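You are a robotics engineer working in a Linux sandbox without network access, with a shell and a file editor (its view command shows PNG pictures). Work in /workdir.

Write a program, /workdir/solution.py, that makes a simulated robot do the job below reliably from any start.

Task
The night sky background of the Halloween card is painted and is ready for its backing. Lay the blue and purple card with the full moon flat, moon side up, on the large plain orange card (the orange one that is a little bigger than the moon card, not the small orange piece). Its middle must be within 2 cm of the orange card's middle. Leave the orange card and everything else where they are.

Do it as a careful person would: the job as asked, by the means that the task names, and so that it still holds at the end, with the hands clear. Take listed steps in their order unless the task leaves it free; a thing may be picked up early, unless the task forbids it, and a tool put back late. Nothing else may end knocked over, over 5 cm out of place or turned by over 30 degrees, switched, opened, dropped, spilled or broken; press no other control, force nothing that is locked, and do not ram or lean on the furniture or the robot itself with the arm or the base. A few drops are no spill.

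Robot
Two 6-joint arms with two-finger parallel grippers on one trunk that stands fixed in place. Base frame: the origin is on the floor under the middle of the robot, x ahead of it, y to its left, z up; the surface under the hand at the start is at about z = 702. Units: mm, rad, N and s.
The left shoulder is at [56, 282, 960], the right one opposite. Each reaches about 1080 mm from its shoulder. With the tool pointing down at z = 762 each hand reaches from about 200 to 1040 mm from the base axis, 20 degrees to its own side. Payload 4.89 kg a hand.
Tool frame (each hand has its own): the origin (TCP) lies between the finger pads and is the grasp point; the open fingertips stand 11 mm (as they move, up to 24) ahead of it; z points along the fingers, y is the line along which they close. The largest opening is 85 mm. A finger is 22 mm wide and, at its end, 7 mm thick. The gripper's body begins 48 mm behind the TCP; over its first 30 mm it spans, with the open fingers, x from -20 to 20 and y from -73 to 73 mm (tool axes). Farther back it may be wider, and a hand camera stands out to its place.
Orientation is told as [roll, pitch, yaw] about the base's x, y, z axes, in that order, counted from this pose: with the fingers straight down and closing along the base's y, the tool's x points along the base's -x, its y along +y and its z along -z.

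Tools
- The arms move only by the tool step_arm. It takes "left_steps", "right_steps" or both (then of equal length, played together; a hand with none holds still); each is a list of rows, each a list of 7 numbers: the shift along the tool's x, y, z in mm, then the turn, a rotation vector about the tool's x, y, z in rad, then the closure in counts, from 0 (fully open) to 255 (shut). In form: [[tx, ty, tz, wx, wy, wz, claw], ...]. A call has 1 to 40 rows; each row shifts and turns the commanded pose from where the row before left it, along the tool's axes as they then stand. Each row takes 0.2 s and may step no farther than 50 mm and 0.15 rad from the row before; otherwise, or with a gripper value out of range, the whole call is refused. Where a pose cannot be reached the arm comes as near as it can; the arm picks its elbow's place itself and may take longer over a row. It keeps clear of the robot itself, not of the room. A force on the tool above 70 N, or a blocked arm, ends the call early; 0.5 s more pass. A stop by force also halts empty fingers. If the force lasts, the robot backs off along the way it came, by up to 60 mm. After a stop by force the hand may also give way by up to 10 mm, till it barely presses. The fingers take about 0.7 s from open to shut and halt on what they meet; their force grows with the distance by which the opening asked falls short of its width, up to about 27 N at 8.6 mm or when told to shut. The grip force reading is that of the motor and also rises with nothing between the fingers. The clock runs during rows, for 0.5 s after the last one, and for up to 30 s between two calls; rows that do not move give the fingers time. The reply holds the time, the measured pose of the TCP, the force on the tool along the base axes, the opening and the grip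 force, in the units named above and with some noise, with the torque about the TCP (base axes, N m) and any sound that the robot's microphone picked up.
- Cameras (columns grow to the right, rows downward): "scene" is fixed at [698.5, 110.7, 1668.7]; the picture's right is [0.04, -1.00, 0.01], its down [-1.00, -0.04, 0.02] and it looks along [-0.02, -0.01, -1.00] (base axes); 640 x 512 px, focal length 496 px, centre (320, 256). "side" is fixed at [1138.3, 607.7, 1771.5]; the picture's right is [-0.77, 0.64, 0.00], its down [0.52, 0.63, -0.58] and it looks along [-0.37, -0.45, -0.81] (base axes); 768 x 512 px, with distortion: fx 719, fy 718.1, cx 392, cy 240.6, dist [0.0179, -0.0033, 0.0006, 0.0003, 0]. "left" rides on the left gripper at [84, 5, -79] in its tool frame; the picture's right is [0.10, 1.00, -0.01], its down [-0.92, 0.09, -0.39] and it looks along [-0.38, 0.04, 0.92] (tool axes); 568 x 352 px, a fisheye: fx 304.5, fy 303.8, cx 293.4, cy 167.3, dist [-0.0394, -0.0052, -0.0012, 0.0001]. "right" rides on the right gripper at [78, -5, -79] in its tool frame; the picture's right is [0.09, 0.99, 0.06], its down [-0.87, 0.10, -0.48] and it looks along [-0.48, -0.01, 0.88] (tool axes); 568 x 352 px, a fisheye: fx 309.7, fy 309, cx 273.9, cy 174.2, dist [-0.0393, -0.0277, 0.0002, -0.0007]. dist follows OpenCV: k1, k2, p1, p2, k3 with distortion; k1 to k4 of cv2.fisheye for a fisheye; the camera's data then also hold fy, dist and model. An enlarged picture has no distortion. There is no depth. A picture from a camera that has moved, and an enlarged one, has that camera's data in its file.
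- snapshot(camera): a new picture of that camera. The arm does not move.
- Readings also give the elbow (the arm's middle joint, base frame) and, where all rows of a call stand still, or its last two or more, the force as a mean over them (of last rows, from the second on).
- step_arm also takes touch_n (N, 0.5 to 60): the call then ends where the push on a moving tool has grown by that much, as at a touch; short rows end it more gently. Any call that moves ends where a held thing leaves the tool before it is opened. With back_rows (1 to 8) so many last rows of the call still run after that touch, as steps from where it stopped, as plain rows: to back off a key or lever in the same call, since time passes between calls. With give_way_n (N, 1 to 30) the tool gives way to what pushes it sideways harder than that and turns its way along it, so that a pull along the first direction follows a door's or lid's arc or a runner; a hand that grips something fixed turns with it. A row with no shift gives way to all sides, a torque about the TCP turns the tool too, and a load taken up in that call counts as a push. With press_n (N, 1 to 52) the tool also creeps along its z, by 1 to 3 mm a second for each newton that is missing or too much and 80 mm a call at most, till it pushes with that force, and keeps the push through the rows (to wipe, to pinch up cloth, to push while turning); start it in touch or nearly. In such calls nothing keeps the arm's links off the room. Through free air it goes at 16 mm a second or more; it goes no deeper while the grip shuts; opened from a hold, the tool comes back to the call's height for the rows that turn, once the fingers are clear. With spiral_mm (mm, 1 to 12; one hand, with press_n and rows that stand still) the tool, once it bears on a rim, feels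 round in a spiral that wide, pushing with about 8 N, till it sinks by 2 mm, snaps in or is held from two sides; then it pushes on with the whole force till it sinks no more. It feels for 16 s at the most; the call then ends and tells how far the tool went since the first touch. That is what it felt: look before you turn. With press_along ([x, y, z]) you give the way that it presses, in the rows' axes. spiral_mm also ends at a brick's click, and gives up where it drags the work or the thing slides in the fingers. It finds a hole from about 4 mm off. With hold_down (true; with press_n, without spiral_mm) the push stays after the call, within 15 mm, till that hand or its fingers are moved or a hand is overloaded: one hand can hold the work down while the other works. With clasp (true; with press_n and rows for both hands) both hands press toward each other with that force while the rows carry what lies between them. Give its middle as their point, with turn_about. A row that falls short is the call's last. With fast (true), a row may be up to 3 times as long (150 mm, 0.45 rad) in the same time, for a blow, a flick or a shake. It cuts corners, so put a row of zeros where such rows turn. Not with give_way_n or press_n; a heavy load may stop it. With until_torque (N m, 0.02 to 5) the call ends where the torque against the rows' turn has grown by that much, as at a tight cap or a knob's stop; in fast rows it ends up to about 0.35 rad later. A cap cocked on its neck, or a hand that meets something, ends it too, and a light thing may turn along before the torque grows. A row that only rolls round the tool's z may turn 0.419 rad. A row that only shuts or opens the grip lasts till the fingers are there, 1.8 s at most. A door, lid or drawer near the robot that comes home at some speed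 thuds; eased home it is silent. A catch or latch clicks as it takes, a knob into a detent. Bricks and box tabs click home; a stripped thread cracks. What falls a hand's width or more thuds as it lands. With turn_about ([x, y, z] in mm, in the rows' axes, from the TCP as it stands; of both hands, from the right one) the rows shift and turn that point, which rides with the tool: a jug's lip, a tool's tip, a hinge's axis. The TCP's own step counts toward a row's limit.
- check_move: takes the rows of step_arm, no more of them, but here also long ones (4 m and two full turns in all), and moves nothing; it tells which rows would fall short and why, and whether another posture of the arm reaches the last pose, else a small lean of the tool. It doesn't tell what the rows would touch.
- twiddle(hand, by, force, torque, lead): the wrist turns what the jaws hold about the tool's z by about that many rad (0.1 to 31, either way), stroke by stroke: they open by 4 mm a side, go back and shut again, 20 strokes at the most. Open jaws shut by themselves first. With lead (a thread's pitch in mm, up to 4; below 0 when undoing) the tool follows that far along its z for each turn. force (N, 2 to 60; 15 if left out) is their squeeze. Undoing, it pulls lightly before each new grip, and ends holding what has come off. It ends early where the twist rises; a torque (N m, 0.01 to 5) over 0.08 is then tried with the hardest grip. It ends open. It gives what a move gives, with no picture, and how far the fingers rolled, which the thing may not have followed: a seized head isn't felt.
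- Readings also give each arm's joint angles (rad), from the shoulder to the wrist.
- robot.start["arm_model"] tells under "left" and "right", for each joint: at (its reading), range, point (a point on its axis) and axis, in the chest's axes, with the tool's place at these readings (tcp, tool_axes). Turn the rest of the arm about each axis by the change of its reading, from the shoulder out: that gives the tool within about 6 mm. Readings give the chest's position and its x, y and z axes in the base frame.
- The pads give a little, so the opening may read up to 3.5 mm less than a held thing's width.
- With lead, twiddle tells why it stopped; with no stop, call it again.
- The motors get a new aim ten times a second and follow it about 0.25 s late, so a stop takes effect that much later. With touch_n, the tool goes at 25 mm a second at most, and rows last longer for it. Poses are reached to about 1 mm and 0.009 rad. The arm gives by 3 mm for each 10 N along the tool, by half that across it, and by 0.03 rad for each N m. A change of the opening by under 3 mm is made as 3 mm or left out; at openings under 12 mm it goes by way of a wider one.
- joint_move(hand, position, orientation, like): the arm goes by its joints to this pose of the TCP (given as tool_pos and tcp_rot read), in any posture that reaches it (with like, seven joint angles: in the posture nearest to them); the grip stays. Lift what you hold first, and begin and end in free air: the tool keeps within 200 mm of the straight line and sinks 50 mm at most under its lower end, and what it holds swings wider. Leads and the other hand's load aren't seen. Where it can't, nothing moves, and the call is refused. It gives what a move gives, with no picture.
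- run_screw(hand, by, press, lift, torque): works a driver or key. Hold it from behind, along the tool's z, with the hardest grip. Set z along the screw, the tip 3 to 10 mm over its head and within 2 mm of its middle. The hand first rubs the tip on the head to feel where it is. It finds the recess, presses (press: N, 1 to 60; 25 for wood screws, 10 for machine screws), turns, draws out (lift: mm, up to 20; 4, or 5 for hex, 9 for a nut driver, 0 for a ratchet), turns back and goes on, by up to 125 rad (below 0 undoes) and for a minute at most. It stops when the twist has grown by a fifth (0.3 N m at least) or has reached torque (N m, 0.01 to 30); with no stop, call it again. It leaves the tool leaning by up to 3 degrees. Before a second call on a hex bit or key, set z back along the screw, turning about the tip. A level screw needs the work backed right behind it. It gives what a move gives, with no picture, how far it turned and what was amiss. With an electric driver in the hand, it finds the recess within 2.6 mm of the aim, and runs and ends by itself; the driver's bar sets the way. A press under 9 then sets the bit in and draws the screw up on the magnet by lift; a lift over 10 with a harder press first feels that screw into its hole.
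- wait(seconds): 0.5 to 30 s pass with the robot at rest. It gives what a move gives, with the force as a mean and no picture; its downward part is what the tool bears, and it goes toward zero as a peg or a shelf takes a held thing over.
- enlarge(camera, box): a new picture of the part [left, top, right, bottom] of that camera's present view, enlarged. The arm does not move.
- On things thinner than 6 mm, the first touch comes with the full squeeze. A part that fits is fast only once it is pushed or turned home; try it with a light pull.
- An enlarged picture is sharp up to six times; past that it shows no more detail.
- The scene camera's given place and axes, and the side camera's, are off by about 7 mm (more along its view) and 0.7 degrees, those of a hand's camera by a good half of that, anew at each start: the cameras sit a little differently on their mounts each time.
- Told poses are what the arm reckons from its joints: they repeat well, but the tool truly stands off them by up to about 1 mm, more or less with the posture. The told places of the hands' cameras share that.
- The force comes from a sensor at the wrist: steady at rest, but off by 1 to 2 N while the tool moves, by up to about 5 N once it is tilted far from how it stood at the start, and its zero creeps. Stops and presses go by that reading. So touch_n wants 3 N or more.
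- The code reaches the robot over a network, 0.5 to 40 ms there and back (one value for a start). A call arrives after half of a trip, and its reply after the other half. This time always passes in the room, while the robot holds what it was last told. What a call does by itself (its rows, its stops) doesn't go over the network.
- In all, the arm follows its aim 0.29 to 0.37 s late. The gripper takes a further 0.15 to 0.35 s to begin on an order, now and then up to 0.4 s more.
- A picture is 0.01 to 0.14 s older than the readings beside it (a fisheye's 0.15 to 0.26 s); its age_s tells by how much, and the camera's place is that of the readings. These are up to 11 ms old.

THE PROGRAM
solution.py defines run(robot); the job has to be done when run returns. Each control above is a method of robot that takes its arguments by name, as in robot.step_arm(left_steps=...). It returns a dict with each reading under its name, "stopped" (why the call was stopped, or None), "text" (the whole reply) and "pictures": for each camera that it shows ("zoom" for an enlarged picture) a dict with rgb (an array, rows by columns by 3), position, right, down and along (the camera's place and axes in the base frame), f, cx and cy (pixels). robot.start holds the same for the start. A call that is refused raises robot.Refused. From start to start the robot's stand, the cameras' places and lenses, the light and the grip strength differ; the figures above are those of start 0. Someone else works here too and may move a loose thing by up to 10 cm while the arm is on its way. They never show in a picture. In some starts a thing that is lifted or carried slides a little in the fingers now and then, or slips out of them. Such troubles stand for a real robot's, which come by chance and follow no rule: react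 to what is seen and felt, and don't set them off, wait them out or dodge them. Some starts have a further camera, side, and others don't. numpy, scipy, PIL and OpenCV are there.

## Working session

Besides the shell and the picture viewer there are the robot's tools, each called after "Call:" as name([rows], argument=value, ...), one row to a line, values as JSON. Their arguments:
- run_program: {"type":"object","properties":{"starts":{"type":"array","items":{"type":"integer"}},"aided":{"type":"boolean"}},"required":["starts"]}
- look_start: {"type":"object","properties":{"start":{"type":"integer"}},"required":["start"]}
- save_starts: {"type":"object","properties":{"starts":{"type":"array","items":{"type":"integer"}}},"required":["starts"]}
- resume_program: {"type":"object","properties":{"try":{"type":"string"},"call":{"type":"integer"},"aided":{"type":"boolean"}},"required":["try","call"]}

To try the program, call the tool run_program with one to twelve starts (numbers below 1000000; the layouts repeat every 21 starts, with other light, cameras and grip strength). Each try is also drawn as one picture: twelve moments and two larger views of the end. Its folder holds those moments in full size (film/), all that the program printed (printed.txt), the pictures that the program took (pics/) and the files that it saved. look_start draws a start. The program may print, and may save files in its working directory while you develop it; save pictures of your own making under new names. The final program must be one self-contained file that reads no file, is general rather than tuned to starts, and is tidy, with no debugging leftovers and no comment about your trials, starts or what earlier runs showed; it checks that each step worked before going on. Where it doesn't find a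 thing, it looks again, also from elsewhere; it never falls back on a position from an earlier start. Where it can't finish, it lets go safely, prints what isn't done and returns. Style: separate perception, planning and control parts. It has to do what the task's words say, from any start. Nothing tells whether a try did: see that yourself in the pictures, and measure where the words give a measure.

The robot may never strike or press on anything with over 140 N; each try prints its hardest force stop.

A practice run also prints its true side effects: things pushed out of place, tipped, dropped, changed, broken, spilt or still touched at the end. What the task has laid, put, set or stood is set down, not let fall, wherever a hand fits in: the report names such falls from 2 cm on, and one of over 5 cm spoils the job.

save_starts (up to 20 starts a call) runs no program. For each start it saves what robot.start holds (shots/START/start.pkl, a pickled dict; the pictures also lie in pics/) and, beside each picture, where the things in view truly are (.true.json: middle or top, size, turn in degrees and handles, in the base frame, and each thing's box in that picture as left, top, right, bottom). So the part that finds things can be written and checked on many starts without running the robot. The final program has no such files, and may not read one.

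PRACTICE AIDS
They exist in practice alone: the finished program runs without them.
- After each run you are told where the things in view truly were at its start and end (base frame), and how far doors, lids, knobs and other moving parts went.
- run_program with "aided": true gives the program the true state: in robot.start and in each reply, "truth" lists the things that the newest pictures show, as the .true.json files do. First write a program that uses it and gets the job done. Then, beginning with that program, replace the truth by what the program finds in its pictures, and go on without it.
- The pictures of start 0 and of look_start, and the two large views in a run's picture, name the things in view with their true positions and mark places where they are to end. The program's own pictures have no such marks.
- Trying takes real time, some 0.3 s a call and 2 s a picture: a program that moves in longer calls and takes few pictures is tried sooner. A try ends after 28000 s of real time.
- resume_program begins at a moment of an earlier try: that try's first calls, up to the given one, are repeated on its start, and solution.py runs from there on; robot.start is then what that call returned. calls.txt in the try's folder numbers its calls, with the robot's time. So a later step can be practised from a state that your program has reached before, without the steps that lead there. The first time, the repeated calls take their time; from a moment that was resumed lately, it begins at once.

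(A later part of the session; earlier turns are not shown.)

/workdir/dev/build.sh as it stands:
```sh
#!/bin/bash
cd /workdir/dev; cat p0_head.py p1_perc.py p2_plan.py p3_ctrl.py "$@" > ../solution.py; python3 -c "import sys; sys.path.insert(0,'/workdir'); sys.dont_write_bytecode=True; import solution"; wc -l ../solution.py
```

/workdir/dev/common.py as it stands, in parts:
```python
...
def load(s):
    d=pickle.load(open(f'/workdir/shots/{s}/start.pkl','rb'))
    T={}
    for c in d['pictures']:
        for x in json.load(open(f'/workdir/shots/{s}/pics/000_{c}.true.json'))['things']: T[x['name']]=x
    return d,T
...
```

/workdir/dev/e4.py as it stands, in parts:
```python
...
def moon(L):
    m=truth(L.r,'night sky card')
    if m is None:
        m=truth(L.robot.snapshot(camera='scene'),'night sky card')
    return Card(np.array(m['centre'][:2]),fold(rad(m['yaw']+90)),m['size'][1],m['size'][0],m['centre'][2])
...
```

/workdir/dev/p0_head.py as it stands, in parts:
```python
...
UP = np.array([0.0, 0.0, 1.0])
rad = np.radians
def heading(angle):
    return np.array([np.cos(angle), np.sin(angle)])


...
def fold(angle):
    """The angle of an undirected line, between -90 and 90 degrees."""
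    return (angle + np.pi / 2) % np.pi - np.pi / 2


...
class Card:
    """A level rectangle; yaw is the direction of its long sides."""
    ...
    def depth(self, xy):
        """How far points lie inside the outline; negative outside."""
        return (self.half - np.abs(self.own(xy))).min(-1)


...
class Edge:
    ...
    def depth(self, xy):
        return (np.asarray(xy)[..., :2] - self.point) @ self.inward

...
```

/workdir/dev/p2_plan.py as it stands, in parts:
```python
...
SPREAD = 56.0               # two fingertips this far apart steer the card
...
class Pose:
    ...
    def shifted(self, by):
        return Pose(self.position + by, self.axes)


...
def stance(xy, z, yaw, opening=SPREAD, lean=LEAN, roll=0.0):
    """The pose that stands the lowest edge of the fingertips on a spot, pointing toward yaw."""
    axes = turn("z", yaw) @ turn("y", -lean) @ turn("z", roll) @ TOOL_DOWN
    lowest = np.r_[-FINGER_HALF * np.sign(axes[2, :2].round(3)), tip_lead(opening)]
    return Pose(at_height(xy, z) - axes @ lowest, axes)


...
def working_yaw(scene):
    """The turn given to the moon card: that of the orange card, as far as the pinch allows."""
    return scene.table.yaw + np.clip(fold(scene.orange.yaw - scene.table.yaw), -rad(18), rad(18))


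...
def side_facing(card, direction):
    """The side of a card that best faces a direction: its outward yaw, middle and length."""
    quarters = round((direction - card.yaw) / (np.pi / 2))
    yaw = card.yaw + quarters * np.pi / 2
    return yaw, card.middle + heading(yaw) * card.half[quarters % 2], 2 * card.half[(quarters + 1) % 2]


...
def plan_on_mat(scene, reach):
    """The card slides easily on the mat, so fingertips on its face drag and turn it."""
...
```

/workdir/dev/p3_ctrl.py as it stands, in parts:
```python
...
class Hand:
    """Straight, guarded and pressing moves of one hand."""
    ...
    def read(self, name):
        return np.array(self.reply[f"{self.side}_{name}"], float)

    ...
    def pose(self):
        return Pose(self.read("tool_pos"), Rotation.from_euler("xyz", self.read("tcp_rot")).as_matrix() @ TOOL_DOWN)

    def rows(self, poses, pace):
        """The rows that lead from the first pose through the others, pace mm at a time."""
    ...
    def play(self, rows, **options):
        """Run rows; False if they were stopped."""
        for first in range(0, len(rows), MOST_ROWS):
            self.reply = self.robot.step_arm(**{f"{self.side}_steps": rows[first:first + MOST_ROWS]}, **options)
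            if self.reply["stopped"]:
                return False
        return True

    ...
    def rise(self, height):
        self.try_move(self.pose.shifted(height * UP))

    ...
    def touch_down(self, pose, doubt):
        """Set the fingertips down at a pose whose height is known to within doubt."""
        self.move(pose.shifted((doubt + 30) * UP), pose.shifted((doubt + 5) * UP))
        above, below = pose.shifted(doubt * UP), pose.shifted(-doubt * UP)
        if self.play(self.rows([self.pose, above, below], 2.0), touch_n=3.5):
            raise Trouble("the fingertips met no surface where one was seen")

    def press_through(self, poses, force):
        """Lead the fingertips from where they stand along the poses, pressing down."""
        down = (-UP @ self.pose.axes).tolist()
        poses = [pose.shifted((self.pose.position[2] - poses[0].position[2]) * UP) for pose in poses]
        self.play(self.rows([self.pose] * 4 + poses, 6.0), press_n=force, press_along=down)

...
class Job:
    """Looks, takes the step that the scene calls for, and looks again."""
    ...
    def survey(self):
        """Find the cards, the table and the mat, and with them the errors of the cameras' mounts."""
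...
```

View /workdir/runs/007_start20/film.png

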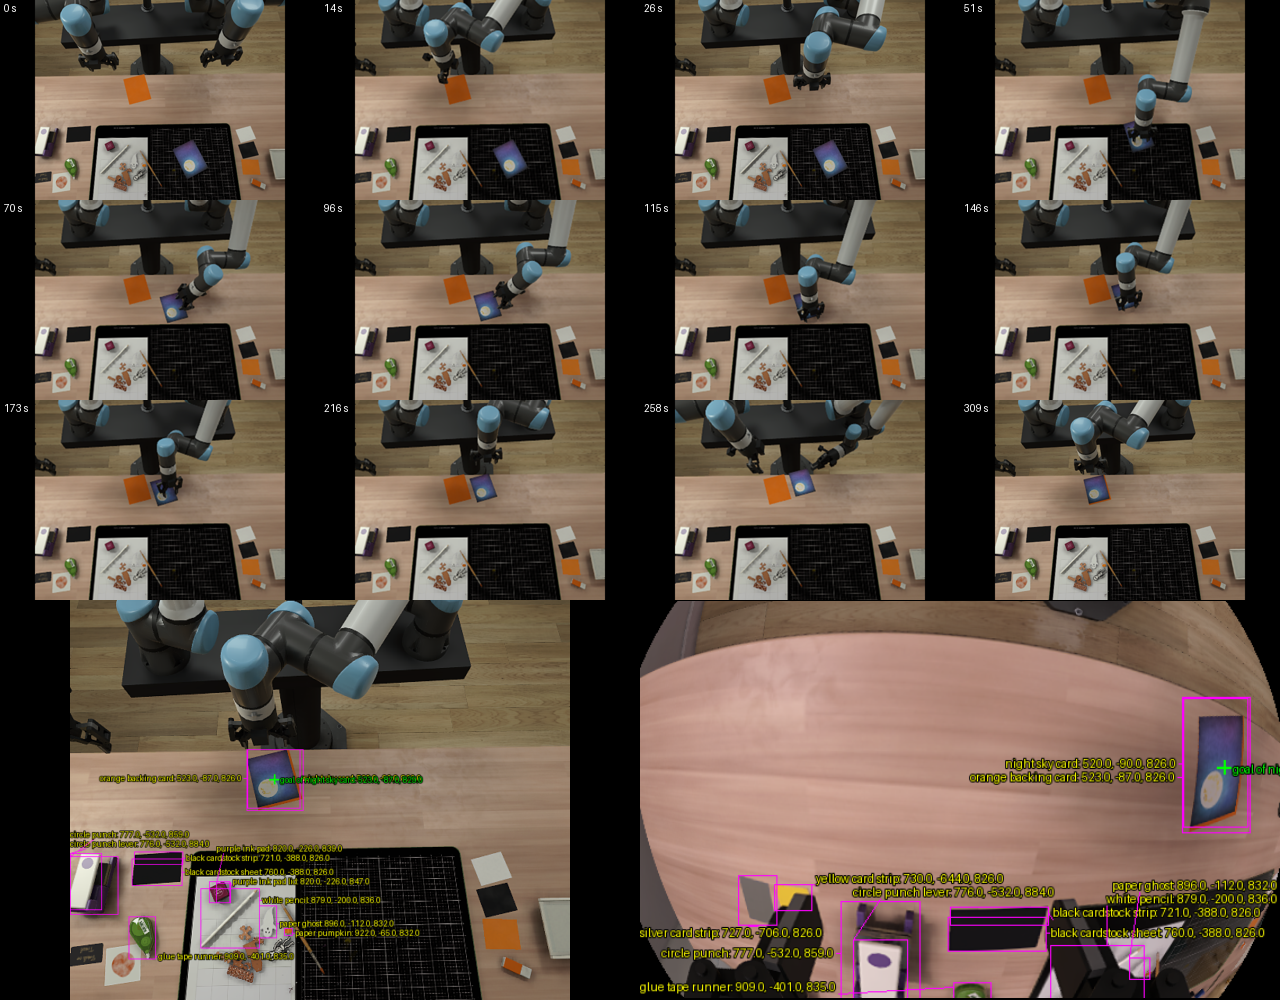

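```bash
cd /workdir/dev; cat common.py; python3 - <<'E'
import pickle,json
s=pickle.load(open('/workdir/shots/20/start.pkl','rb'))
print([k for k in s]); 
t=json.load(open([f for f in __import__('glob').glob('/workdir/shots/20/pics/*scene.true.json')][0]))
for x in (t['things'] if isinstance(t,dict) else t):
    if x['name'] in('night sky card','glass mat','orange backing card'): print(x)
open('armmodel.txt','w').write(repr(json.loads(json.dumps(s['arm_model'],default=lambda a:a.tolist()))))
E
wc armmodel.txt; tail -5 ../runs/007_start20/calls.txt; sed -n '62,68p' ../runs/007_start20/calls.txt
```

```text
import pickle,json,numpy as np,cv2,os
def load(s):
    d=pickle.load(open(f'/workdir/shots/{s}/start.pkl','rb'))
    T={}
    for c in d['pictures']:
        for x in json.load(open(f'/workdir/shots/{s}/pics/000_{c}.true.json'))['things']: T[x['name']]=x
    return d,T
def project(p,P):
    P=np.asarray(P,float)
    R=np.array([p['right'],p['down'],p['along']],float)
    c=(P-np.asarray(p['position']))@R.T
    x,y,z=c[...,0],c[...,1],c[...,2]
    k=p.get('dist')
    if p.get('model')=='fisheye':
        r=np.hypot(x,y)+1e-9; th=np.arctan2(r,z); t2=th*th
        s=th*(1+t2*(k[0]+t2*(k[1]+t2*(k[2]+t2*k[3]))))/r
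        u,v=x*s,y*s
        u=np.where(th>1.3,1e3,u)
    else:
        u,v=x/z,y/z
        if k is not None:
            r2=u*u+v*v; g=1+r2*(k[0]+r2*(k[1]+r2*k[4]))
            u,v=u*g+2*k[2]*u*v+k[3]*(r2+2*u*u), v*g+k[2]*(r2+2*v*v)+2*k[3]*u*v
    return np.stack([p['cx']+p['f']*u,p['cy']+p.get('fy',p['f'])*v],-1)
def top(p,z,x0,x1,y0,y1,res):
    X,Y=np.meshgrid(np.arange(x1,x0,-res),np.arange(y1,y0,-res),indexing='ij')
    uv=project(p,np.stack([X,Y,np.full_like(X,z)],-1)).astype(np.float32)
    return cv2.remap(p['rgb'],uv[...,0],uv[...,1],cv2.INTER_LINEAR)
['stopped', 'text', 'time_s', 'left_tool_pos', 'left_tcp_rot', 'left_ft_force', 'left_wrist_torque', 'left_opening', 'left_gripper_force', 'left_joint angles', 'left_elbow', 'right_tool_pos', 'right_tcp_rot', 'right_ft_force', 'right_wrist_torque', 'right_opening', 'right_gripper_force', 'right_joint angles', 'right_elbow', 'chest position', 'chest axes', 'pictures', 'arm_model']
{'name': 'night sky card', 'centre': [906.0, 158.0, 832.0], 'size': [115.0, 149.0, 0.0], 'yaw': -68.0, 'tilt': 0, 'foot_top_z': [832.0, 832.0], 'box': [352, 357, 444, 459]}
{'name': 'orange backing card', 'centre': [520.0, -87.0, 826.0], 'size': [122.0, 156.0, 0.0], 'yaw': -78.0, 'tilt': 0, 'foot_top_z': [826.0, 826.0], 'box': [226, 190, 298, 268]}
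   0  180 1473 armmodel.txt
196 305.4 s snapshot
197 306.8 s step_arm
198 307.7 s step_arm
199 309.2 s step_arm
200 309.2 s snapshot
62 94.7 s step_arm
63 95.5 s step_arm
64 98.3 s step_arm
65 98.3 s snapshot
66 100.2 s step_arm
67 102.8 s step_arm
68 102.8 s snapshot
```

```bash
cd /workdir/dev; cat > exph.py <<E


# EXPERIMENT HARNESS
ARM=$(cat armmodel.txt)
np.set_printoptions(precision=1,suppress=True,linewidth=200)
TT={}
def upd(r):
    t=r.get('truth') or []
    if isinstance(t,dict): t=t['things']
    for x in t: TT[x['name']]=x
def tc(name):
    x=TT[name]; return Card(np.array(x['centre'][:2]),fold(rad(x['yaw']+90)),x['size'][1],x['size'][0],x['foot_top_z'][0])
def M(): return tc('night sky card')
def O(): return tc('orange backing card')
def ts():
    out=''
    for x in TT.values():
        if x['name']=='night sky card': out+=f" M{x['centre']} y{(x['yaw']+180)%180-90:.0f} t{x['tilt']} {x['foot_top_z']}"
        if x['name']=='orange backing card': out+=f" O{x['centre'][:2]} y{(x['yaw']+180)%180-90:.0f}"
        if x['name']=='purple ink pad': out+=f" ink{x['centre'][:2]}"
    return out.replace('.0','')
class Rb:
    def __init__(s,r):
        s._r=r; s.start=dict(r.start); s.start.setdefault('arm_model',ARM); s.start.setdefault('chest position',[0,0,960.2]); s.Refused=r.Refused; upd(r.start)
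    def __getattr__(s,name):
        f=getattr(s._r,name)
        def g(**k):
            r=f(**k); upd(r); return r
        return g
def say(tag,h): print(tag,'t',h.reply['time_s'],'p',h.read('tool_pos'),'F',h.read('ft_force'),ts(),(h.reply['stopped'] or '')[11:70])
def run(robot):
    rb=Rb(robot); L,R=Hand(rb,'left'),Hand(rb,'right'); L.opening=float(L.read('opening')); rb.snapshot(camera='scene')
    experiment(rb,L,R)
E
cat > x1.py <<'E'
def experiment(rb,L,R):
    z=825.7
    for lean,pace,force,dist in ((24,2.0,8,25),(8,6,8,25),(8,3,5,25),(0,6,8,25),(0,3,5,25)):
        m=M(); yaw,rear,_=side_facing(m,0.0)
        L.opening=SPREAD
        ps=[stance(p,z,yaw,lean=rad(lean)) for p in (rear+4*heading(yaw),rear-dist*heading(yaw))]
        L.touch_down(ps[0],9); p0=L.pose.position
        down = (-UP @ L.pose.axes).tolist()
        ps=[p.shifted((p0[2]-p.position[2])*UP) for p in ps]
        L.play(L.rows([L.pose]*4+ps,pace),press_n=force,press_along=down)
        say(f'lean {lean} pace {pace} F {force} moved {np.linalg.norm(M().middle-m.middle):.1f}',L)
        L.rise(30)
E
./build.sh exph.py x1.py
```

```text
1010 ../solution.py
```

Call:
resume_program(try="007_start20", call=65, aided=true)

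```text
start 20: the program ran to its end; ended at 138 s after 21 calls; force stops 0; side effects: none; picture: runs/008_start20/film.png
truly, at the start (base frame, mm): night sky card middle [906.0, 158.0, 832.0], turned -68.0 degrees; orange backing card middle [520.0, -87.0, 826.0], turned -78.0 degrees; black cardstock strip middle [721.0, -388.0, 826.0], its own corners [[709.0, -328.0, 826.0], [709.0, -448.0, 826.0], [734.0, -448.0, 826.0], [728.0, -328.0, 826.0]], 100% lying open; purple ink pad lid middle [820.0, -226.0, 847.0], turned -67.0 degrees; purple ink pad middle [820.0, -226.0, 839.0], turned -67.0 degrees; black cardstock sheet middle [760.0, -388.0, 826.0], its own corners [[729.0, -328.0, 826.0], [735.0, -448.0, 826.0], [786.0, -448.0, 826.0], [786.0, -328.0, 826.0]], 100% lying open; white card blank middle [809.0, 456.0, 826.0], turned -79.0 degrees; white pencil middle [879.0, -200.0, 836.0], turned 133.0 degrees
truly, at the end (base frame, mm): night sky card middle [573.0, 60.0, 826.0], turned -78.0 degrees; orange backing card middle [520.0, -87.0, 826.0], turned -78.0 degrees; glass craft board middle [919.0, 32.0, 829.0], turned -93.0 degrees; punch ram middle [756.0, -529.0, 861.0], slid to -0.0 (shut 0.0, open 9.0); circle punch lever middle [776.0, -532.0, 884.0], turned to -0.0 degrees (shut 0.0, open 7.0); black cardstock strip middle [721.0, -388.0, 826.0], its own corners [[709.0, -328.0, 826.0], [709.0, -448.0, 826.0], [734.0, -448.0, 826.0], [728.0, -328.0, 826.0]], 100% lying open; fine paint brush middle [935.0, -34.0, 836.0], turned 29.0 degrees; paper pumpkin middle [922.0, -65.0, 832.0], turned -93.0 degrees; paper ghost middle [896.0, -112.0, 832.0], turned -93.0 degrees; black cardstock sheet middle [760.0, -388.0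, 826.0], its own corners [[729.0, -328.0, 826.0], [735.0, -448.0, 826.0], [786.0, -448.0, 826.0], [786.0, -328.0, 826.0]], 100% lying open; circle punch middle [777.0, -532.0, 859.0], turned -97.0 degrees; purple ink pad lid middle [820.0, -226.0, 847.0], turned -67.0 degrees; purple ink pad middle [820.0, -226.0, 839.0], turned -67.0 degrees; yellow card strip middle [730.0, -644.0, 826.0], turned -90.0 degrees; paper skeleton middle [958.0, -84.0, 832.0], turned -93.0 degrees; bat die middle [937.0, -136.0, 832.0], turned -93.0 degrees
truly, parts that move: punch ram slides from 0 (shut) to 9 (open) mm: -0 at the start, -0 to -0 on the way, -0 at the end; circle punch lever turns from 0 (shut) to 7 (open) degrees: -0 at the start, -0 to -0 on the way, -0 at the end
lean 24 pace 2.0 F 8 moved 5.4 t 107.3 p [680.3  82.9 847.6] F [4.  0.3 7.3]  M[623, 70, 826] y12 t0 [825, 826] O[520, -87] y12 ink[820, -226] 
lean 8 pace 6 F 8 moved 23.3 t 114.5 p [680.4  82.4 846. ] F [2.7 0.3 8.3]  M[600, 66, 826] y12 t0 [826, 826] O[520, -87] y12 ink[820, -226] 
lean 8 pace 3 F 5 moved 24.5 t 122.6 p [655.5  77.6 845.9] F [ 1.2 -0.4  4.2]  M[575, 60, 826] y12 t0 [826, 826] O[520, -87] y12 ink[820, -226] 
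lean 0 pace 6 F 8 moved 0.0 t 129.5 p [624.1  70.4 845.1] F [4.  0.3 8. ]  M[574, 60, 826] y12 t0 [826, 826] O[520, -87] y12 ink[820, -226] 
lean 0 pace 3 F 5 moved 1.0 t 137.4 p [624.1  70.5 845. ] F [3.4 0.9 6.7]  M[573, 60, 826] y12 t0 [826, 826] O[520, -87] y12 ink[820, -226]
```

```bash
cd /workdir/dev; python3 - <<'E'
from common import *
for s in range(40):
    d,T=load(s)
    m,o=T.get('night sky card'),T.get('orange backing card')
    f=lambda x:(x['yaw']+180)%180-90
    oth=[(round(x['centre'][0]-o['centre'][0]),round(x['centre'][1]-o['centre'][1]),n) for n,x in T.items() if n not in('night sky card','orange backing card') and x['centre'][1]>o['centre'][1]+130]
    near=min(((round(np.hypot(x['centre'][0]-m['centre'][0],x['centre'][1]-m['centre'][1])),n) for n,x in T.items() if n not in('night sky card','orange backing card','glass craft board')))
    print(s,m['centre'],f(m),o['centre'][:2],f(o),'side' in d['pictures'],sorted(oth)[:1],near)
E
sed -n '26,37p' ../runs/007_start20/printed.txt | cut -c1-200
```

```text
0 [956.0, 228.0, 708.0] 60.0 [640.0, -33.0] -7.0 True [(203, 511, 'white card blank')] (264, 'black card blank')
1 [1008.0, -5.0, 799.0] 55.0 [686.0, -251.0] -9.0 True [(217, 501, 'white card blank')] (276, 'white card blank')
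2 [898.0, 81.0, 846.0] 63.0 [527.0, -199.0] -7.0 True [(253, 580, 'white card blank')] (225, 'paper pumpkin')
3 [901.0, 54.0, 720.0] 9.0 [584.0, -197.0] 13.0 True [(208, 505, 'white card blank')] (233, 'paper ghost')
4 [931.0, 172.0, 794.0] 31.0 [615.0, -138.0] -5.0 True [(167, 878, 'die cutting machine crank')] (264, 'paper ghost')
5 [956.0, 101.0, 779.0] 37.0 [657.0, -150.0] -8.0 True [(179, 508, 'white card blank')] (258, 'orange card blank')
6 [914.0, 166.0, 837.0] 46.0 [574.0, -120.0] -2.0 True [(215, 570, 'white card blank')] (222, 'paper pumpkin')
7 [862.0, 269.0, 794.0] 53.0 [581.0, 5.0] 2.0 True [(152, 763, 'die cutting machine crank')] (238, 'paper ghost')
  SURVEY M [906.2 157.3] y22.6 149.3x112.5 z831.7 O [520.  -86.9] y11.8 155.6x121.5 z825.7 mat -30.8 -3.2 tab 90.0 -3.3
Step: turn the card on the mat
   25 30.1s l  p[907.5, 156.4, 867.5] F[0.4, -0.2, 0.9] T[0.02, 0.06, 0.04] q4 1.117 q6 1.541  M[865, 123, 832] y22 t0 [832, 832] O[520, -87] y12 
   26 32.9s l {'touch': 3.5} p[908.5, 156.6, 854.0] F[0.0, -0.5, 1.5] T[0.08, 0.04, 0.07] q4 1.124 q6 1.545  M[865, 123, 832] y22 t0 [832, 832] O[520, -87] y12 row 11 (left hand): the force on the too
   27 snapshot left  M[865, 123, 832] y22 t0 [832, 832] O[520, -87] y12
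   28 33.7s l  p[908.7, 156.9, 883.6] F[0.5, -0.5, 0.7] T[0.07, 0.06, 0.04] q4 1.107 q6 1.543  M[865, 123, 832] y22 t0 [832, 832] O[520, -87] y12 
   29 35.1s l  p[886.4, 156.8, 996.2] F[0.3, -0.6, 0.1] T[0.09, 0.05, -0.02] q4 0.356 q6 1.567  M[865, 123, 832] y22 t0 [832, 832] O[520, -87] y12 
   30 snapshot left  M[865, 123, 832] y22 t0 [832, 832] O[520, -87] y12
  LOOK M [861.4 123.7] y21.5 149.3x112.5 z831.7 O [520.  -86.9] y11.8 155.6x121.5 z825.7 mat -30.8 -3.2 tab 90.0 -3.3
Step: turn the card on the mat
   31 36.9s l  p[862.9, 123.8, 867.7] F[0.1, -0.6, 0.6] T[0.06, 0.0, 0.07] q4 1.255 q6 1.541  M[865, 123, 832] y22 t0 [832, 832] O[520, -87] y12 
   32 39.6s l {'touch': 3.5} p[863.5, 122.7, 854.1] F[0.6, -0.4, 2.1] T[0.02, 0.11, 0.05] q4 1.257 q6 1.538  M[865, 123, 832] y22 t0 [832, 832] O[520, -87] y12 row 11 (left hand): the force on the tooTraceback (most recent call last):
  File "<stdin>", line 7, in <module>
ValueError: min() iterable argument is empty
```

```bash
cd /workdir/dev; python3 - <<'E'
from common import *
for s in range(8,40):
    d,T=load(s)
    m,o=T.get('night sky card'),T.get('orange backing card')
    f=lambda x:(x['yaw']+180)%180-90
    if not(m and o): print(s,'?'); continue
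    oth=[(round(x['centre'][1]-o['centre'][1]),round(x['centre'][0]-o['centre'][0]),n[:8]) for n,x in T.items() if n not in('night sky card','orange backing card','glass craft board') and x['centre'][1]>o['centre'][1]+0]
    print(s,m['centre'],f(m),o['centre'][:2],f(o),'side' in d['pictures'],sorted(oth)[:3])
E
```

```text
8 [1045.0, 231.0, 870.0] 37.0 [686.0, -42.0] 5.0 True []
9 [901.0, 220.0, 862.0] 44.0 [557.0, -49.0] -10.0 True [(545, 298, 'black ca'), (554, 380, 'orange c'), (554, 490, 'eraser')]
10 [1051.0, 275.0, 820.0] 49.0 [695.0, -29.0] 3.0 True [(584, 216, 'white ca')]
11 [1041.0, 175.0, 904.0] 12.0 [705.0, -105.0] 8.0 True [(549, 201, 'white ca')]
12 [924.0, 145.0, 768.0] 44.0 [637.0, -123.0] -3.0 True [(508, 161, 'white ca'), (520, 228, 'black ca'), (521, 300, 'orange c')]
13 [997.0, 14.0, 792.0] 32.0 [680.0, -218.0] 5.0 True []
14 [921.0, 205.0, 765.0] 31.0 [586.0, -73.0] 7.0 True [(22, 357, 'paper gh')]
15 [895.0, 8.0, 721.0] 27.0 [561.0, -197.0] 13.0 True [(469, 249, 'white ca')]
16 [981.0, -8.0, 739.0] 31.0 [627.0, -213.0] -2.0 True [(471, 357, 'black ca'), (484, 281, 'white ca')]
17 [928.0, 136.0, 822.0] 46.0 [579.0, -170.0] -7.0 True [(3, 438, 'tombston'), (18, 415, 'bat die'), (37, 372, 'paper gh')]
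18 [938.0, 165.0, 782.0] 24.0 [641.0, -107.0] 2.0 True [(31, 324, 'paper gh'), (519, 178, 'white ca'), (520, 244, 'black ca')]
19 [1035.0, 103.0, 795.0] 42.0 [696.0, -171.0] -1.0 True []
20 [906.0, 158.0, 832.0] 22.0 [520.0, -87.0] 12.0 True [(543, 289, 'white ca')]
21 [956.0, 228.0, 708.0] 60.0 [640.0, -33.0] -7.0 True [(511, 203, 'white ca')]
22 [1008.0, -5.0, 799.0] 55.0 [686.0, -251.0] -9.0 True [(501, 217, 'white ca')]
23 [898.0, 80.0, 846.0] 63.0 [527.0, -199.0] -7.0 True [(9, 382, 'paper gh'), (57, 406, 'paper pu'), (89, 418, 'fine pai')]
24 [901.0, 54.0, 720.0] 9.0 [584.0, -197.0] 13.0 True [(505, 208, 'white ca')]
25 [931.0, 172.0, 794.0] 31.0 [615.0, -138.0] -5.0 True [(579, 170, 'white ca'), (588, 252, 'black ca')]
26 [956.0, 101.0, 779.0] 37.0 [657.0, -150.0] -8.0 True [(1, 363, 'bat die'), (18, 325, 'paper gh'), (508, 179, 'white ca')]
27 [914.0, 166.0, 837.0] 46.0 [574.0, -120.0] -2.0 True [(570, 215, 'white ca'), (570, 292, 'black ca')]
28 [862.0, 269.0, 794.0] 53.0 [581.0, 5.0] 2.0 True [(13, 354, 'bat die'), (28, 315, 'paper gh'), (72, 331, 'paper pu')]
29 [1045.0, 231.0, 870.0] 37.0 [686.0, -42.0] 5.0 True [(549, 239, 'white ca')]
30 [901.0, 220.0, 862.0] 44.0 [557.0, -49.0] -10.0 True [(10, 357, 'paper gh'), (57, 379, 'paper pu'), (555, 216, 'white ca')]
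31 [1051.0, 275.0, 820.0] 49.0 [695.0, -29.0] 3.0 True []
32 [1041.0, 175.0, 904.0] 12.0 [705.0, -105.0] 8.0 True [(549, 201, 'white ca'), (561, 283, 'black ca')]
33 [924.0, 145.0, 768.0] 44.0 [637.0, -123.0] -3.0 True [(508, 161, 'white ca')]
34 [997.0, 15.0, 792.0] 32.0 [680.0, -217.0] 6.0 True [(496, 231, 'white ca'), (498, 286, 'black ca')]
35 [921.0, 205.0, 765.0] 31.0 [586.0, -73.0] 7.0 True [(3, 399, 'bat die'), (22, 357, 'paper gh'), (70, 378, 'paper pu')]
36 [895.0, 8.0, 721.0] 27.0 [561.0, -197.0] 13.0 True [(462, 325, 'black ca'), (469, 249, 'white ca')]
37 [981.0, -8.0, 739.0] 31.0 [627.0, -212.0] -2.0 True [(470, 357, 'black ca'), (483, 281, 'white ca')]
38 [928.0, 136.0, 822.0] 46.0 [579.0, -170.0] -7.0 True [(587, 215, 'white ca'), (594, 292, 'black ca')]
39 [938.0, 165.0, 782.0] 24.0 [641.0, -107.0] 2.0 True [(519, 178, 'white ca'), (520, 244, 'black ca'), (529, 309, 'orange c')]
```

```bash
cd /workdir/dev; cat > x2.py <<'E'
def experiment(rb,L,R):
    job=Job(rb); job.survey(); L=job.left; sc=job.scene; z=sc.z; mat=sc.mat
    def stroke(tag,ps,force,pace=5.0):
        L.opening=SPREAD
        L.touch_down(ps[0],9); p0=L.pose.position; m=M(); ink=TT.get('purple ink pad',{}).get('centre')
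        down = (-UP @ L.pose.axes).tolist()
        ps=[p.shifted((p0[2]-ps[0].position[2])*UP) for p in ps]
        L.play(L.rows([L.pose]*4+ps,pace),press_n=force,press_along=down)
        d=L.pose.position[:2]-p0[:2]; F=L.read('ft_force'); st=L.reply['stopped']
        L.rise(30); rb.snapshot(camera='scene')
        x=TT['night sky card']
        print(tag,'hand',d,'card',M().middle-m.middle,'turn %.0f'%np.degrees(fold(M().yaw-m.yaw)),'t',x['tilt'],'F',F,'gap %.0f'%-mat.depth(M().corners).max(),'ink',ink and np.array(TT['purple ink pad']['centre'])-ink,(st or '')[11:50])
    for i in range(3):
        sc.moon=replace(M(),z=z+6)
        s=plan_on_mat(sc,L.reach)
        if 'off' in s.purpose: break
        L.opening=s.opening
        L.touch_down(s.poses[0],9); m=M(); p0=L.pose
        if np.linalg.norm(m.middle-sc.moon.middle)<5: L.press_through(s.poses,s.force)
        print(s.purpose,'hand',L.pose.position[:2]-p0.position[:2],'card',M().middle-m.middle,'twist left %.0f'%np.degrees(fold(working_yaw(sc)-M().yaw)))
        L.rise(30)
    m=M(); yaw,rear,_=side_facing(m,mat.yaw)
    end=rear-mat.inward*(mat.depth(m.corners).max()+6)
    stroke('off',[stance(p,z+6,yaw,lean=rad(8)) for p in (rear+5*heading(yaw),end)],5)
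    m=M(); sense=-1 if fold(m.yaw-mat.yaw)>0 else 1
    yaw,side,_=side_facing(m,mat.yaw+sense*np.pi/2)
    start=side+5*heading(yaw)+15*mat.inward
    end=start-5*heading(yaw)-70*heading(yaw-sense*rad(20))
    print('sense',sense,'rel %.0f'%np.degrees(fold(m.yaw-mat.yaw)))
    stroke('side',[stance(p,z,yaw,lean=rad(8)) for p in (start,start-5*heading(yaw),end)],6)
    m=M(); yaw,rear,_=side_facing(m,mat.yaw)
    stroke('rear',[stance(p,z,yaw,lean=rad(8)) for p in (rear+4*heading(yaw),rear-50*mat.inward)],6,8.0)
E
./build.sh exph.py x2.py
```

```text
1030 ../solution.py
```

Call:
run_program(starts=[0,20,2,3,11,12], aided=true)

```text
start 0: the program ran to its end; ended at 72 s after 44 calls; force stops 0; side effects: glass mat was pushed out of place; picture: runs/009_start0/film.png
truly, at the start (base frame, mm): night sky card middle [956.0, 228.0, 708.0], turned 150.0 degrees; orange backing card middle [640.0, -33.0, 702.0], turned -97.0 degrees; black cardstock strip middle [842.0, -263.0, 702.0], its own corners [[827.0, -211.0, 702.0], [837.0, -316.0, 702.0], [859.0, -314.0, 702.0], [844.0, -210.0, 702.0]], 100% lying open; black cardstock sheet middle [876.0, -260.0, 702.0], its own corners [[844.0, -210.0, 702.0], [859.0, -314.0, 702.0], [904.0, -310.0, 702.0], [894.0, -205.0, 702.0]], 100% lying open; purple ink pad lid middle [915.0, -113.0, 719.0], turned -61.0 degrees; glue tape runner middle [959.0, -289.0, 710.0], turned 31.0 degrees; purple ink pad middle [915.0, -113.0, 713.0], turned -61.0 degrees; punch ram middle [933.0, -439.0, 733.0], slid to -0.0 (shut 0.0, open 8.0); circle punch lever middle [946.0, -451.0, 753.0], turned to -0.0 degrees (shut 0.0, open 7.0); yellow card strip middle [872.0, -487.0, 702.0], turned -84.0 degrees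; white card blank middle [843.0, 478.0, 702.0], turned -87.0 degrees; circle punch middle [946.0, -452.0, 731.0], turned -134.0 degrees; white pencil middle [965.0, -85.0, 711.0], turned 138.0 degrees; silver card strip middle [875.0, -541.0, 702.0], turned -91.0 degrees; crossbones die middle [996.0, -52.0, 708.0], turned -87.0 degrees; black card blank middle [918.0, 489.0, 702.0], turned -88.0 degrees
truly, at the end (base frame, mm): night sky card middle [663.0, 81.0, 708.0], turned 97.0 degrees; orange backing card middle [640.0, -33.0, 702.0], turned -97.0 degrees; glass craft board middle [797.0, 69.0, 705.0], turned -71.0 degrees; fine paint brush middle [832.0, 21.0, 711.0], turned 51.0 degrees; paper pumpkin middle [832.0, -8.0, 708.0], turned -71.0 degrees; paper skeleton middle [867.0, -12.0, 708.0], turned -71.0 degrees; paper ghost middle [825.0, -55.0, 708.0], turned -71.0 degrees; bat die middle [867.0, -62.0, 708.0], turned -71.0 degrees; coffin die middle [902.0, -54.0, 708.0], turned -71.0 degrees; tombstone die middle [890.0, -70.0, 709.0], turned -71.0 degrees; crossbones die middle [861.0, -92.0, 708.0], turned -71.0 degrees; crescent die middle [919.0, -65.0, 708.0], turned -71.0 degrees; white pencil middle [840.0, -133.0, 711.0], turned 154.0 degrees; hexagon frame die middle [910.0, -89.0, 709.0], turned -71.0 degrees; rosette die middle [907.0, -95.0, 708.0], turned -71.0 degrees; candle die middle [920.0, -80.0, 709.0], turned -71.0 degrees
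truly, parts that move: punch ram slides from 0 (shut) to 8 (open) mm: -0 at the start, -0 to -0 on the way, -0 at the end; circle punch lever turns from 0 (shut) to 7 (open) degrees: -0 at the start, -0 to -0 on the way, -0 at the end
turn the card on the mat hand [-95.6 -62.5] card [-93. -59.] twist left -2
off hand [-131.1   -4.9] card [-130.  -14.] turn 5 t 0 F [ 1.9 -0.4  4.8] gap 13 ink [0. 0. 0.] 
sense 1 rel -3
side hand [-24.1 -69.8] card [-19. -68.] turn 5 t 0 F [1.4 1.4 6.6] gap 35 ink [0. 0. 0.] 
rear hand [-52.4  -2.1] card [-50.  -6.] turn 2 t 0 F [ 1.5 -0.8  5. ] gap 83 ink [0. 0. 0.]

start 20: the program ran to its end; ended at 71 s after 44 calls; force stops 0; side effects: none; picture: runs/009_start20/film.png
truly, at the start (base frame, mm): night sky card middle [906.0, 158.0, 832.0], turned -68.0 degrees; orange backing card middle [520.0, -87.0, 826.0], turned -78.0 degrees; black cardstock strip middle [721.0, -388.0, 826.0], its own corners [[709.0, -328.0, 826.0], [709.0, -448.0, 826.0], [734.0, -448.0, 826.0], [728.0, -328.0, 826.0]], 100% lying open; purple ink pad lid middle [820.0, -226.0, 847.0], turned -67.0 degrees; purple ink pad middle [820.0, -226.0, 839.0], turned -67.0 degrees; black cardstock sheet middle [760.0, -388.0, 826.0], its own corners [[729.0, -328.0, 826.0], [735.0, -448.0, 826.0], [786.0, -448.0, 826.0], [786.0, -328.0, 826.0]], 100% lying open; white card blank middle [809.0, 456.0, 826.0], turned -79.0 degrees; white pencil middle [879.0, -200.0, 836.0], turned 133.0 degrees
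truly, at the end (base frame, mm): night sky card middle [633.0, 162.0, 826.0], turned -80.0 degrees; orange backing card middle [520.0, -87.0, 826.0], turned -78.0 degrees; glass craft board middle [919.0, 32.0, 829.0], turned -93.0 degrees; punch ram middle [756.0, -529.0, 861.0], slid to -0.0 (shut 0.0, open 9.0); black cardstock strip middle [721.0, -388.0, 826.0], its own corners [[709.0, -328.0, 826.0], [709.0, -448.0, 826.0], [734.0, -448.0, 826.0], [728.0, -328.0, 826.0]], 100% lying open; circle punch lever middle [776.0, -532.0, 884.0], turned to -0.0 degrees (shut 0.0, open 7.0); white card blank middle [809.0, 456.0, 826.0], turned -79.0 degrees; black cardstock sheet middle [760.0, -388.0, 826.0], its own corners [[729.0, -328.0, 826.0], [735.0, -448.0, 826.0], [786.0, -448.0, 826.0], [786.0, -328.0, 826.0]], 100% lying open; fine paint brush middle [935.0, -34.0, 836.0], turned 29.0 degrees; black card blank middle [886.0, 452.0, 826.0], turned -82.0 degrees; circle punch middle [777.0, -532.0, 859.0], turned -97.0 degrees; paper pumpkin middle [922.0, -65.0, 832.0], turned -93.0 degrees; yellow card strip middle [730.0, -644.0, 826.0], turned -90.0 degrees; paper ghost middle [896.0, -112.0, 832.0], turned -93.0 degrees; silver card strip middle [727.0, -706.0, 826.0], turned -97.0 degrees; paper skeleton middle [958.0, -84.0, 832.0], turned -93.0 degrees
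truly, parts that move: punch ram slides from 0 (shut) to 9 (open) mm: -0 at the start, -0 to -0 on the way, -0 at the end; circle punch lever turns from 0 (shut) to 7 (open) degrees: -0 at the start, -0 to -0 on the way, -0 at the end
turn the card on the mat hand [-125.8  -36.9] card [-122.  -36.] twist left 0
off hand [-148.9    5.5] card [-137.  -20.] turn -2 t 2 F [ 0.7 -0.6  0.3] gap -1 ink [0. 0. 0.] 
sense -1 rel 12
side hand [-36.5  63.8] card [-13.  60.] turn 0 t 0 F [ 1.1 -2.1  6.8] gap 14 ink [0. 0. 0.] 
rear hand [-52.8   1.4] card [0. 0.] turn 0 t 0 F [3.  0.5 4.9] gap 14 ink [0. 0. 0.]

start 2: the program ran to its end; ended at 89 s after 52 calls; force stops 0; side effects: none; picture: runs/009_start2/film.png
truly, at the start (base frame, mm): night sky card middle [898.0, 81.0, 846.0], turned -27.0 degrees; orange backing card middle [527.0, -199.0, 840.0], turned -97.0 degrees; purple ink pad lid middle [839.0, -309.0, 860.0], turned -64.0 degrees; white card blank middle [780.0, 381.0, 840.0], turned -78.0 degrees; black cardstock strip middle [749.0, -477.0, 840.0], its own corners [[734.0, -418.0, 840.0], [740.0, -538.0, 840.0], [765.0, -536.0, 840.0], [753.0, -416.0, 840.0]], 100% lying open; purple ink pad middle [839.0, -309.0, 853.0], turned -64.0 degrees; black cardstock sheet middle [787.0, -475.0, 840.0], its own corners [[753.0, -416.0, 840.0], [765.0, -536.0, 840.0], [817.0, -534.0, 840.0], [811.0, -413.0, 840.0]], 100% lying open; black card blank middle [869.0, 375.0, 840.0], turned -85.0 degrees; white pencil middle [897.0, -280.0, 850.0], turned 136.0 degrees; paper ghost middle [909.0, -190.0, 846.0], turned -90.0 degrees; glue tape runner middle [875.0, -501.0, 849.0], turned 110.0 degrees; crossbones die middle [934.0, -243.0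, 847.0], turned -90.0 degrees; bat die middle [952.0, -212.0, 847.0], turned -90.0 degrees; paper pumpkin middle [933.0, -141.0, 846.0], turned -90.0 degrees; orange card blank middle [953.0, 375.0, 840.0], turned -89.0 degrees
truly, at the end (base frame, mm): night sky card middle [612.0, 50.0, 840.0], turned -82.0 degrees; orange backing card middle [527.0, -199.0, 840.0], turned -97.0 degrees; glass craft board middle [924.0, -44.0, 843.0], turned -90.0 degrees; fine paint brush middle [945.0, -109.0, 850.0], turned 33.0 degrees; black cardstock strip middle [749.0, -477.0, 840.0], its own corners [[734.0, -418.0, 840.0], [740.0, -538.0, 840.0], [765.0, -536.0, 840.0], [753.0, -416.0, 840.0]], 100% lying open; paper pumpkin middle [933.0, -141.0, 846.0], turned -90.0 degrees; white card blank middle [780.0, 381.0, 840.0], turned -78.0 degrees; paper ghost middle [909.0, -190.0, 846.0], turned -90.0 degrees; black cardstock sheet middle [787.0, -475.0, 840.0], its own corners [[753.0, -416.0, 840.0], [765.0, -536.0, 840.0], [817.0, -534.0, 840.0], [811.0, -413.0, 840.0]], 100% lying open; yellow card strip middle [772.0, -734.0, 840.0], turned -87.0 degrees; black card blank middle [869.0, 375.0, 840.0], turned -85.0 degrees; paper skeleton middle [971.0, -158.0, 846.0], turned -90.0 degrees; punch ram middle [852.0, -670.0, 876.0], slid to -0.0 (shut 0.0, open 9.0); circle punch lever middle [870.0, -680.0, 900.0], turned to -0.0 degrees (shut 0.0, open 7.0); bat die middle [952.0, -212.0, 847.0], turned -90.0 degrees; silver card strip middle [772.0, -797.0, 840.0], turned -94.0 degrees
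truly, parts that move: punch ram slides from 0 (shut) to 9 (open) mm: -0 at the start, -0 to -0 on the way, -0 at the end; circle punch lever turns from 0 (shut) to 7 (open) degrees: -0 at the start, -0 to -0 on the way, -0 at the end
turn the card on the mat hand [-116.5  -81.4] card [-111.  -75.] twist left -25
turn the card on the mat hand [-3.8 -4. ] card [-2. -2.] twist left -18
turn the card on the mat hand [-2.9 -1.8] card [-2. -1.] twist left -15
off hand [-142.7    0.8] card [-131.  -14.] turn 0 t 0 F [0.2 1.1 1.5] gap 0 ink [0. 0. 0.] 
sense -1 rel 8
side hand [-32.4  66.1] card [-12.  63.] turn 0 t 0 F [0.3 0.1 5.4] gap 12 ink [0. 0. 0.] 
rear hand [-53.7  -0.7] card [-26.  -1.] turn 0 t 0 F [1.7 0.7 5.5] gap 38 ink [0. 0. 0.]

start 3: the program ran to its end; ended at 79 s after 47 calls; force stops 0; side effects: none; picture: runs/009_start3/film.png
truly, at the start (base frame, mm): night sky card middle [901.0, 54.0, 720.0], turned 99.0 degrees; orange backing card middle [584.0, -197.0, 715.0], turned -77.0 degrees; black cardstock strip middle [780.0, -433.0, 715.0], its own corners [[766.0, -381.0, 715.0], [774.0, -486.0, 715.0], [795.0, -484.0, 715.0], [782.0, -380.0, 715.0]], 100% lying open; purple ink pad lid middle [855.0, -284.0, 733.0], turned -63.0 degrees; black cardstock sheet middle [814.0, -430.0, 715.0], its own corners [[782.0, -380.0, 715.0], [796.0, -484.0, 715.0], [841.0, -481.0, 715.0], [833.0, -376.0, 715.0]], 100% lying open; purple ink pad middle [855.0, -284.0, 726.0], turned -63.0 degrees; white pencil middle [906.0, -258.0, 723.0], turned 137.0 degrees; circle punch lever middle [784.0, -619.0, 765.0], turned to -0.0 degrees (shut 0.0, open 7.0); crossbones die middle [937.0, -225.0, 720.0], turned -89.0 degrees; paper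 ghost middle [914.0, -179.0, 720.0], turned -89.0 degrees; circle punch middle [785.0, -619.0, 744.0], turned -33.0 degrees; glue tape runner middle [944.0, -453.0, 722.0], turned 119.0 degrees; punch ram middle [774.0, -634.0, 745.0], slid to -0.0 (shut 0.0, open 8.0); bat die middle [952.0, -198.0, 720.0], turned -89.0 degrees; white card blank middle [792.0, 308.0, 715.0], turned -88.0 degrees; fence die middle [985.0, -267.0, 720.0], turned -89.0 degrees
truly, at the end (base frame, mm): night sky card middle [617.0, 41.0, 715.0], turned 103.0 degrees; orange backing card middle [584.0, -197.0, 715.0], turned -77.0 degrees; circle punch lever middle [784.0, -619.0, 765.0], turned to -0.0 degrees (shut 0.0, open 7.0); glass craft board middle [924.0, -52.0, 717.0], turned -89.0 degrees; punch ram middle [774.0, -634.0, 745.0], slid to -0.0 (shut 0.0, open 8.0); white card blank middle [792.0, 308.0, 715.0], turned -88.0 degrees; circle punch middle [785.0, -619.0, 744.0], turned -33.0 degrees; fine paint brush middle [943.0, -109.0, 723.0], turned 34.0 degrees; black card blank middle [864.0, 313.0, 715.0], turned -97.0 degrees; paper pumpkin middle [934.0, -137.0, 720.0], turned -89.0 degrees; yellow card strip middle [805.0, -656.0, 715.0], turned -86.0 degrees; black cardstock strip middle [780.0, -433.0, 715.0], its own corners [[766.0, -381.0, 715.0], [774.0, -486.0, 715.0], [795.0, -484.0, 715.0], [782.0, -380.0, 715.0]], 100% lying open; paper ghost middle [914.0, -179.0, 720.0], turned -89.0 degrees; silver card strip middle [806.0, -711.0, 715.0], turned -93.0 degrees; black cardstock sheet middle [814.0, -430.0, 715.0], its own corners [[782.0, -380.0, 715.0], [796.0, -484.0, 715.0], [841.0, -481.0, 715.0], [833.0, -376.0, 715.0]], 100% lying open; paper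 skeleton middle [967.0, -151.0, 720.0], turned -89.0 degrees
truly, parts that move: circle punch lever turns from 0 (shut) to 7 (open) degrees: -0 at the start, -0 to -0 on the way, -0 at the end; punch ram slides from 0 (shut) to 8 (open) mm: -0 at the start, -0 to -0 on the way, -0 at the end
turn the card on the mat hand [0. 0.] card [0. 0.] twist left 3
turn the card on the mat hand [-175.1  -21.6] card [-174.  -22.] twist left 0
off hand [-139.2   -1.8] card [-127.  -20.] turn 0 t 0 F [0.6 0.3 0.4] gap 1 ink [0. 0. 0.] 
sense -1 rel 12
side hand [-38.3  61.7] card [-19.  59.] turn 0 t 0 F [-0.7 -2.2  6.2] gap 19 ink [0. 0. 0.] 
rear hand [-52.4  -2.5] card [-46.  -2.] turn 0 t 0 F [1.4 0.  3.7] gap 65 ink [0. 0. 0.]

start 11: the program crashed; ended at 42 s after 30 calls; force stops 0; side effects: glass mat was pushed out of place; picture: runs/009_start11/film.png
truly, at the start (base frame, mm): night sky card middle [1041.0, 175.0, 904.0], turned -78.0 degrees; orange backing card middle [705.0, -105.0, 897.0], turned -82.0 degrees; white card blank middle [906.0, 444.0, 897.0], turned -85.0 degrees
truly, at the end (base frame, mm): night sky card middle [931.0, 103.0, 904.0], turned -69.0 degrees; orange backing card middle [705.0, -105.0, 897.0], turned -82.0 degrees; glass craft board middle [985.0, -7.0, 900.0], turned -75.0 degrees; fine paint brush middle [1021.0, -62.0, 908.0], turned 48.0 degrees; paper pumpkin middle [1018.0, -95.0, 904.0], turned -75.0 degrees; paper skeleton middle [1057.0, -101.0, 904.0], turned -75.0 degrees; paper ghost middle [1008.0, -146.0, 904.0], turned -75.0 degrees; bat die middle [1053.0, -156.0, 904.0], turned -75.0 degrees; coffin die middle [1093.0, -150.0, 904.0], turned -75.0 degrees; tombstone die middle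 [1078.0, -166.0, 905.0], turned -75.0 degrees; crescent die middle [1111.0, -162.0, 904.0], turned -75.0 degrees; crossbones die middle [1045.0, -189.0, 904.0], turned -75.0 degrees; white card blank middle [906.0, 444.0, 897.0], turned -85.0 degrees; orange ink pad lid middle [1310.0, 151.0, 914.0], turned -109.0 degrees; orange ink pad middle [1310.0, 151.0, 905.0], turned -109.0 degrees; candle die middle [1111.0, -179.0, 905.0], turned -75.0 degrees
truly, parts that move: punch ram slides from 0 (shut) to 10 (open) mm: -0 at the start, -0 to -0 on the way, -0 at the end; circle punch lever turns from 0 (shut) to 7 (open) degrees: -0 at the start, -0 to -0 on the way, -0 at the end
draw the card nearer hand [-109.8  -72.1] card [-110.  -72.] twist left -13
Traceback (most recent call last):
  File "solution.py", line 998, in run
    experiment(rb,L,R)
    ~~~~~~~~~~^^^^^^^^
  File "solution.py", line 1022, in experiment
    stroke('off',[stance(p,z+6,yaw,lean=rad(8)) for p in (rear+5*heading(yaw),end)],5)
    ~~~~~~^^^^^^^^^^^^^^^^^^^^^^^^^^^^^^^^^^^^^^^^^^^^^^^^^^^^^^^^^^^^^^^^^^^^^^^^^^^^
  File "solution.py", line 1003, in stroke
    L.touch_down(ps[0],9); p0=L.pose.position; m=M(); ink=TT.get('purple ink pad',{}).get('centre')
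    ~~~~~~~~~~~~^^^^^^^^^
  File "solution.py", line 733, in touch_down
    self.move(pose.shifted((doubt + 30) * UP), pose.shifted((doubt + 5) * UP))
    ~~~~~~~~~^^^^^^^^^^^^^^^^^^^^^^^^^^^^^^^^^^^^^^^^^^^^^^^^^^^^^^^^^^^^^^^^^
  File "solution.py", line 718, in move
    raise Trouble(f"the {self.side} hand did not get through: {self.reply['stopped'] or 'out of reach'}")
<run_path>.Trouble: the left hand did not get through: out of reach

start 12: the program ran to its end; ended at 75 s after 47 calls; force stops 0; side effects: glass mat was pushed out of place; blank black was pushed out of place; picture: runs/009_start12/film.png
truly, at the start (base frame, mm): night sky card middle [924.0, 145.0, 768.0], turned -46.0 degrees; orange backing card middle [637.0, -123.0, 762.0], turned -93.0 degrees; white card blank middle [798.0, 385.0, 762.0], turned -75.0 degrees; black cardstock strip middle [842.0, -344.0, 762.0], its own corners [[824.0, -295.0, 762.0], [840.0, -396.0, 762.0], [861.0, -393.0, 762.0], [840.0, -292.0, 762.0]], 100% lying open; black card blank middle [865.0, 397.0, 762.0], turned -109.0 degrees; black cardstock sheet middle [875.0, -339.0, 762.0], its own corners [[840.0, -292.0, 762.0], [861.0, -393.0, 762.0], [905.0, -386.0, 762.0], [889.0, -284.0, 762.0]], 100% lying open; circle punch lever middle [895.0, -436.0, 816.0], turned to -0.0 degrees (shut 0.0, open 7.0); punch ram middle [878.0, -439.0, 795.0], slid to -0.0 (shut 0.0, open 9.0); purple ink pad lid middle [904.0, -193.0, 782.0], turned -58.0 degrees; purple ink pad middle [904.0, -193.0, 775.0], turned -58.0 degrees; orange card blank middle [937.0, 398.0, 762.0], turned -75.0 degrees; circle punch middle [896.0, -436.0, 793.0], turned -79.0 degrees; clear cutting plate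 middle [914.0, 546.0, 801.0], turned -84.0 degrees; white pencil middle [951.0, -163.0, 771.0], turned 141.0 degrees; die cutting machine crank middle [800.0, 647.0, 884.0], turned to -0.0 degrees (shut 0.0, open 360.0); glue tape runner middle [989.0, -340.0, 770.0], turned 66.0 degrees
truly, at the end (base frame, mm): night sky card middle [625.0, 109.0, 768.0], turned -78.0 degrees; orange backing card middle [637.0, -123.0, 762.0], turned -93.0 degrees; glass craft board middle [756.0, 87.0, 765.0], turned -75.0 degrees; fine paint brush middle [787.0, 38.0, 771.0], turned 47.0 degrees; paper pumpkin middle [784.0, 9.0, 768.0], turned -75.0 degrees; paper skeleton middle [819.0, 3.0, 768.0], turned -75.0 degrees; paper ghost middle [775.0, -36.0, 768.0], turned -75.0 degrees; bat die middle [815.0, -45.0, 768.0], turned -75.0 degrees; coffin die middle [850.0, -40.0, 768.0], turned -75.0 degrees; tombstone die middle [837.0, -54.0, 769.0], turned -75.0 degrees; crossbones die middle [808.0, -75.0, 768.0], turned -75.0 degrees; crescent die middle [866.0, -51.0, 768.0], turned -75.0 degrees; hexagon frame die middle [856.0, -74.0, 769.0], turned -75.0 degrees; white pencil middle [785.0, -113.0, 771.0], turned 151.0 degrees; candle die middle [867.0, -66.0, 769.0], turned -75.0 degrees; rosette die middle [852.0, -80.0, 768.0], turned -75.0 degrees
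truly, parts that move: circle punch lever turns from 0 (shut) to 7 (open) degrees: -0 at the start, -0 to -0 on the way, -0 at the end; punch ram slides from 0 (shut) to 9 (open) mm: -0 at the start, -0 to -0 on the way, -0 at the end; die cutting machine crank turns from 0 (shut) to 360 (open) degrees: -0 at the start, -0 to -0 on the way, -0 at the end
turn the card on the mat hand [0. 0.] card [0. 0.] twist left -47
turn the card on the mat hand [-72.5  -0.3] card [-71.   1.] twist left -9
off hand [-124.8  -13.1] card [-122.  -26.] turn 8 t 0 F [ 1.  -0.5  4.6] gap 4 ink [0. 0. 0.] 
sense -1 rel 8
side hand [-39.2  61. ] card [-37.  61.] turn -2 t 0 F [ 1.  -1.8  5.7] gap 36 ink [-48.  55.   0.] 
rear hand [-52.8  -7. ] card [-52.  -8.] turn 0 t 0 F [ 1.4 -0.3  5.5] gap 88 ink [0. 0. 0.]
```

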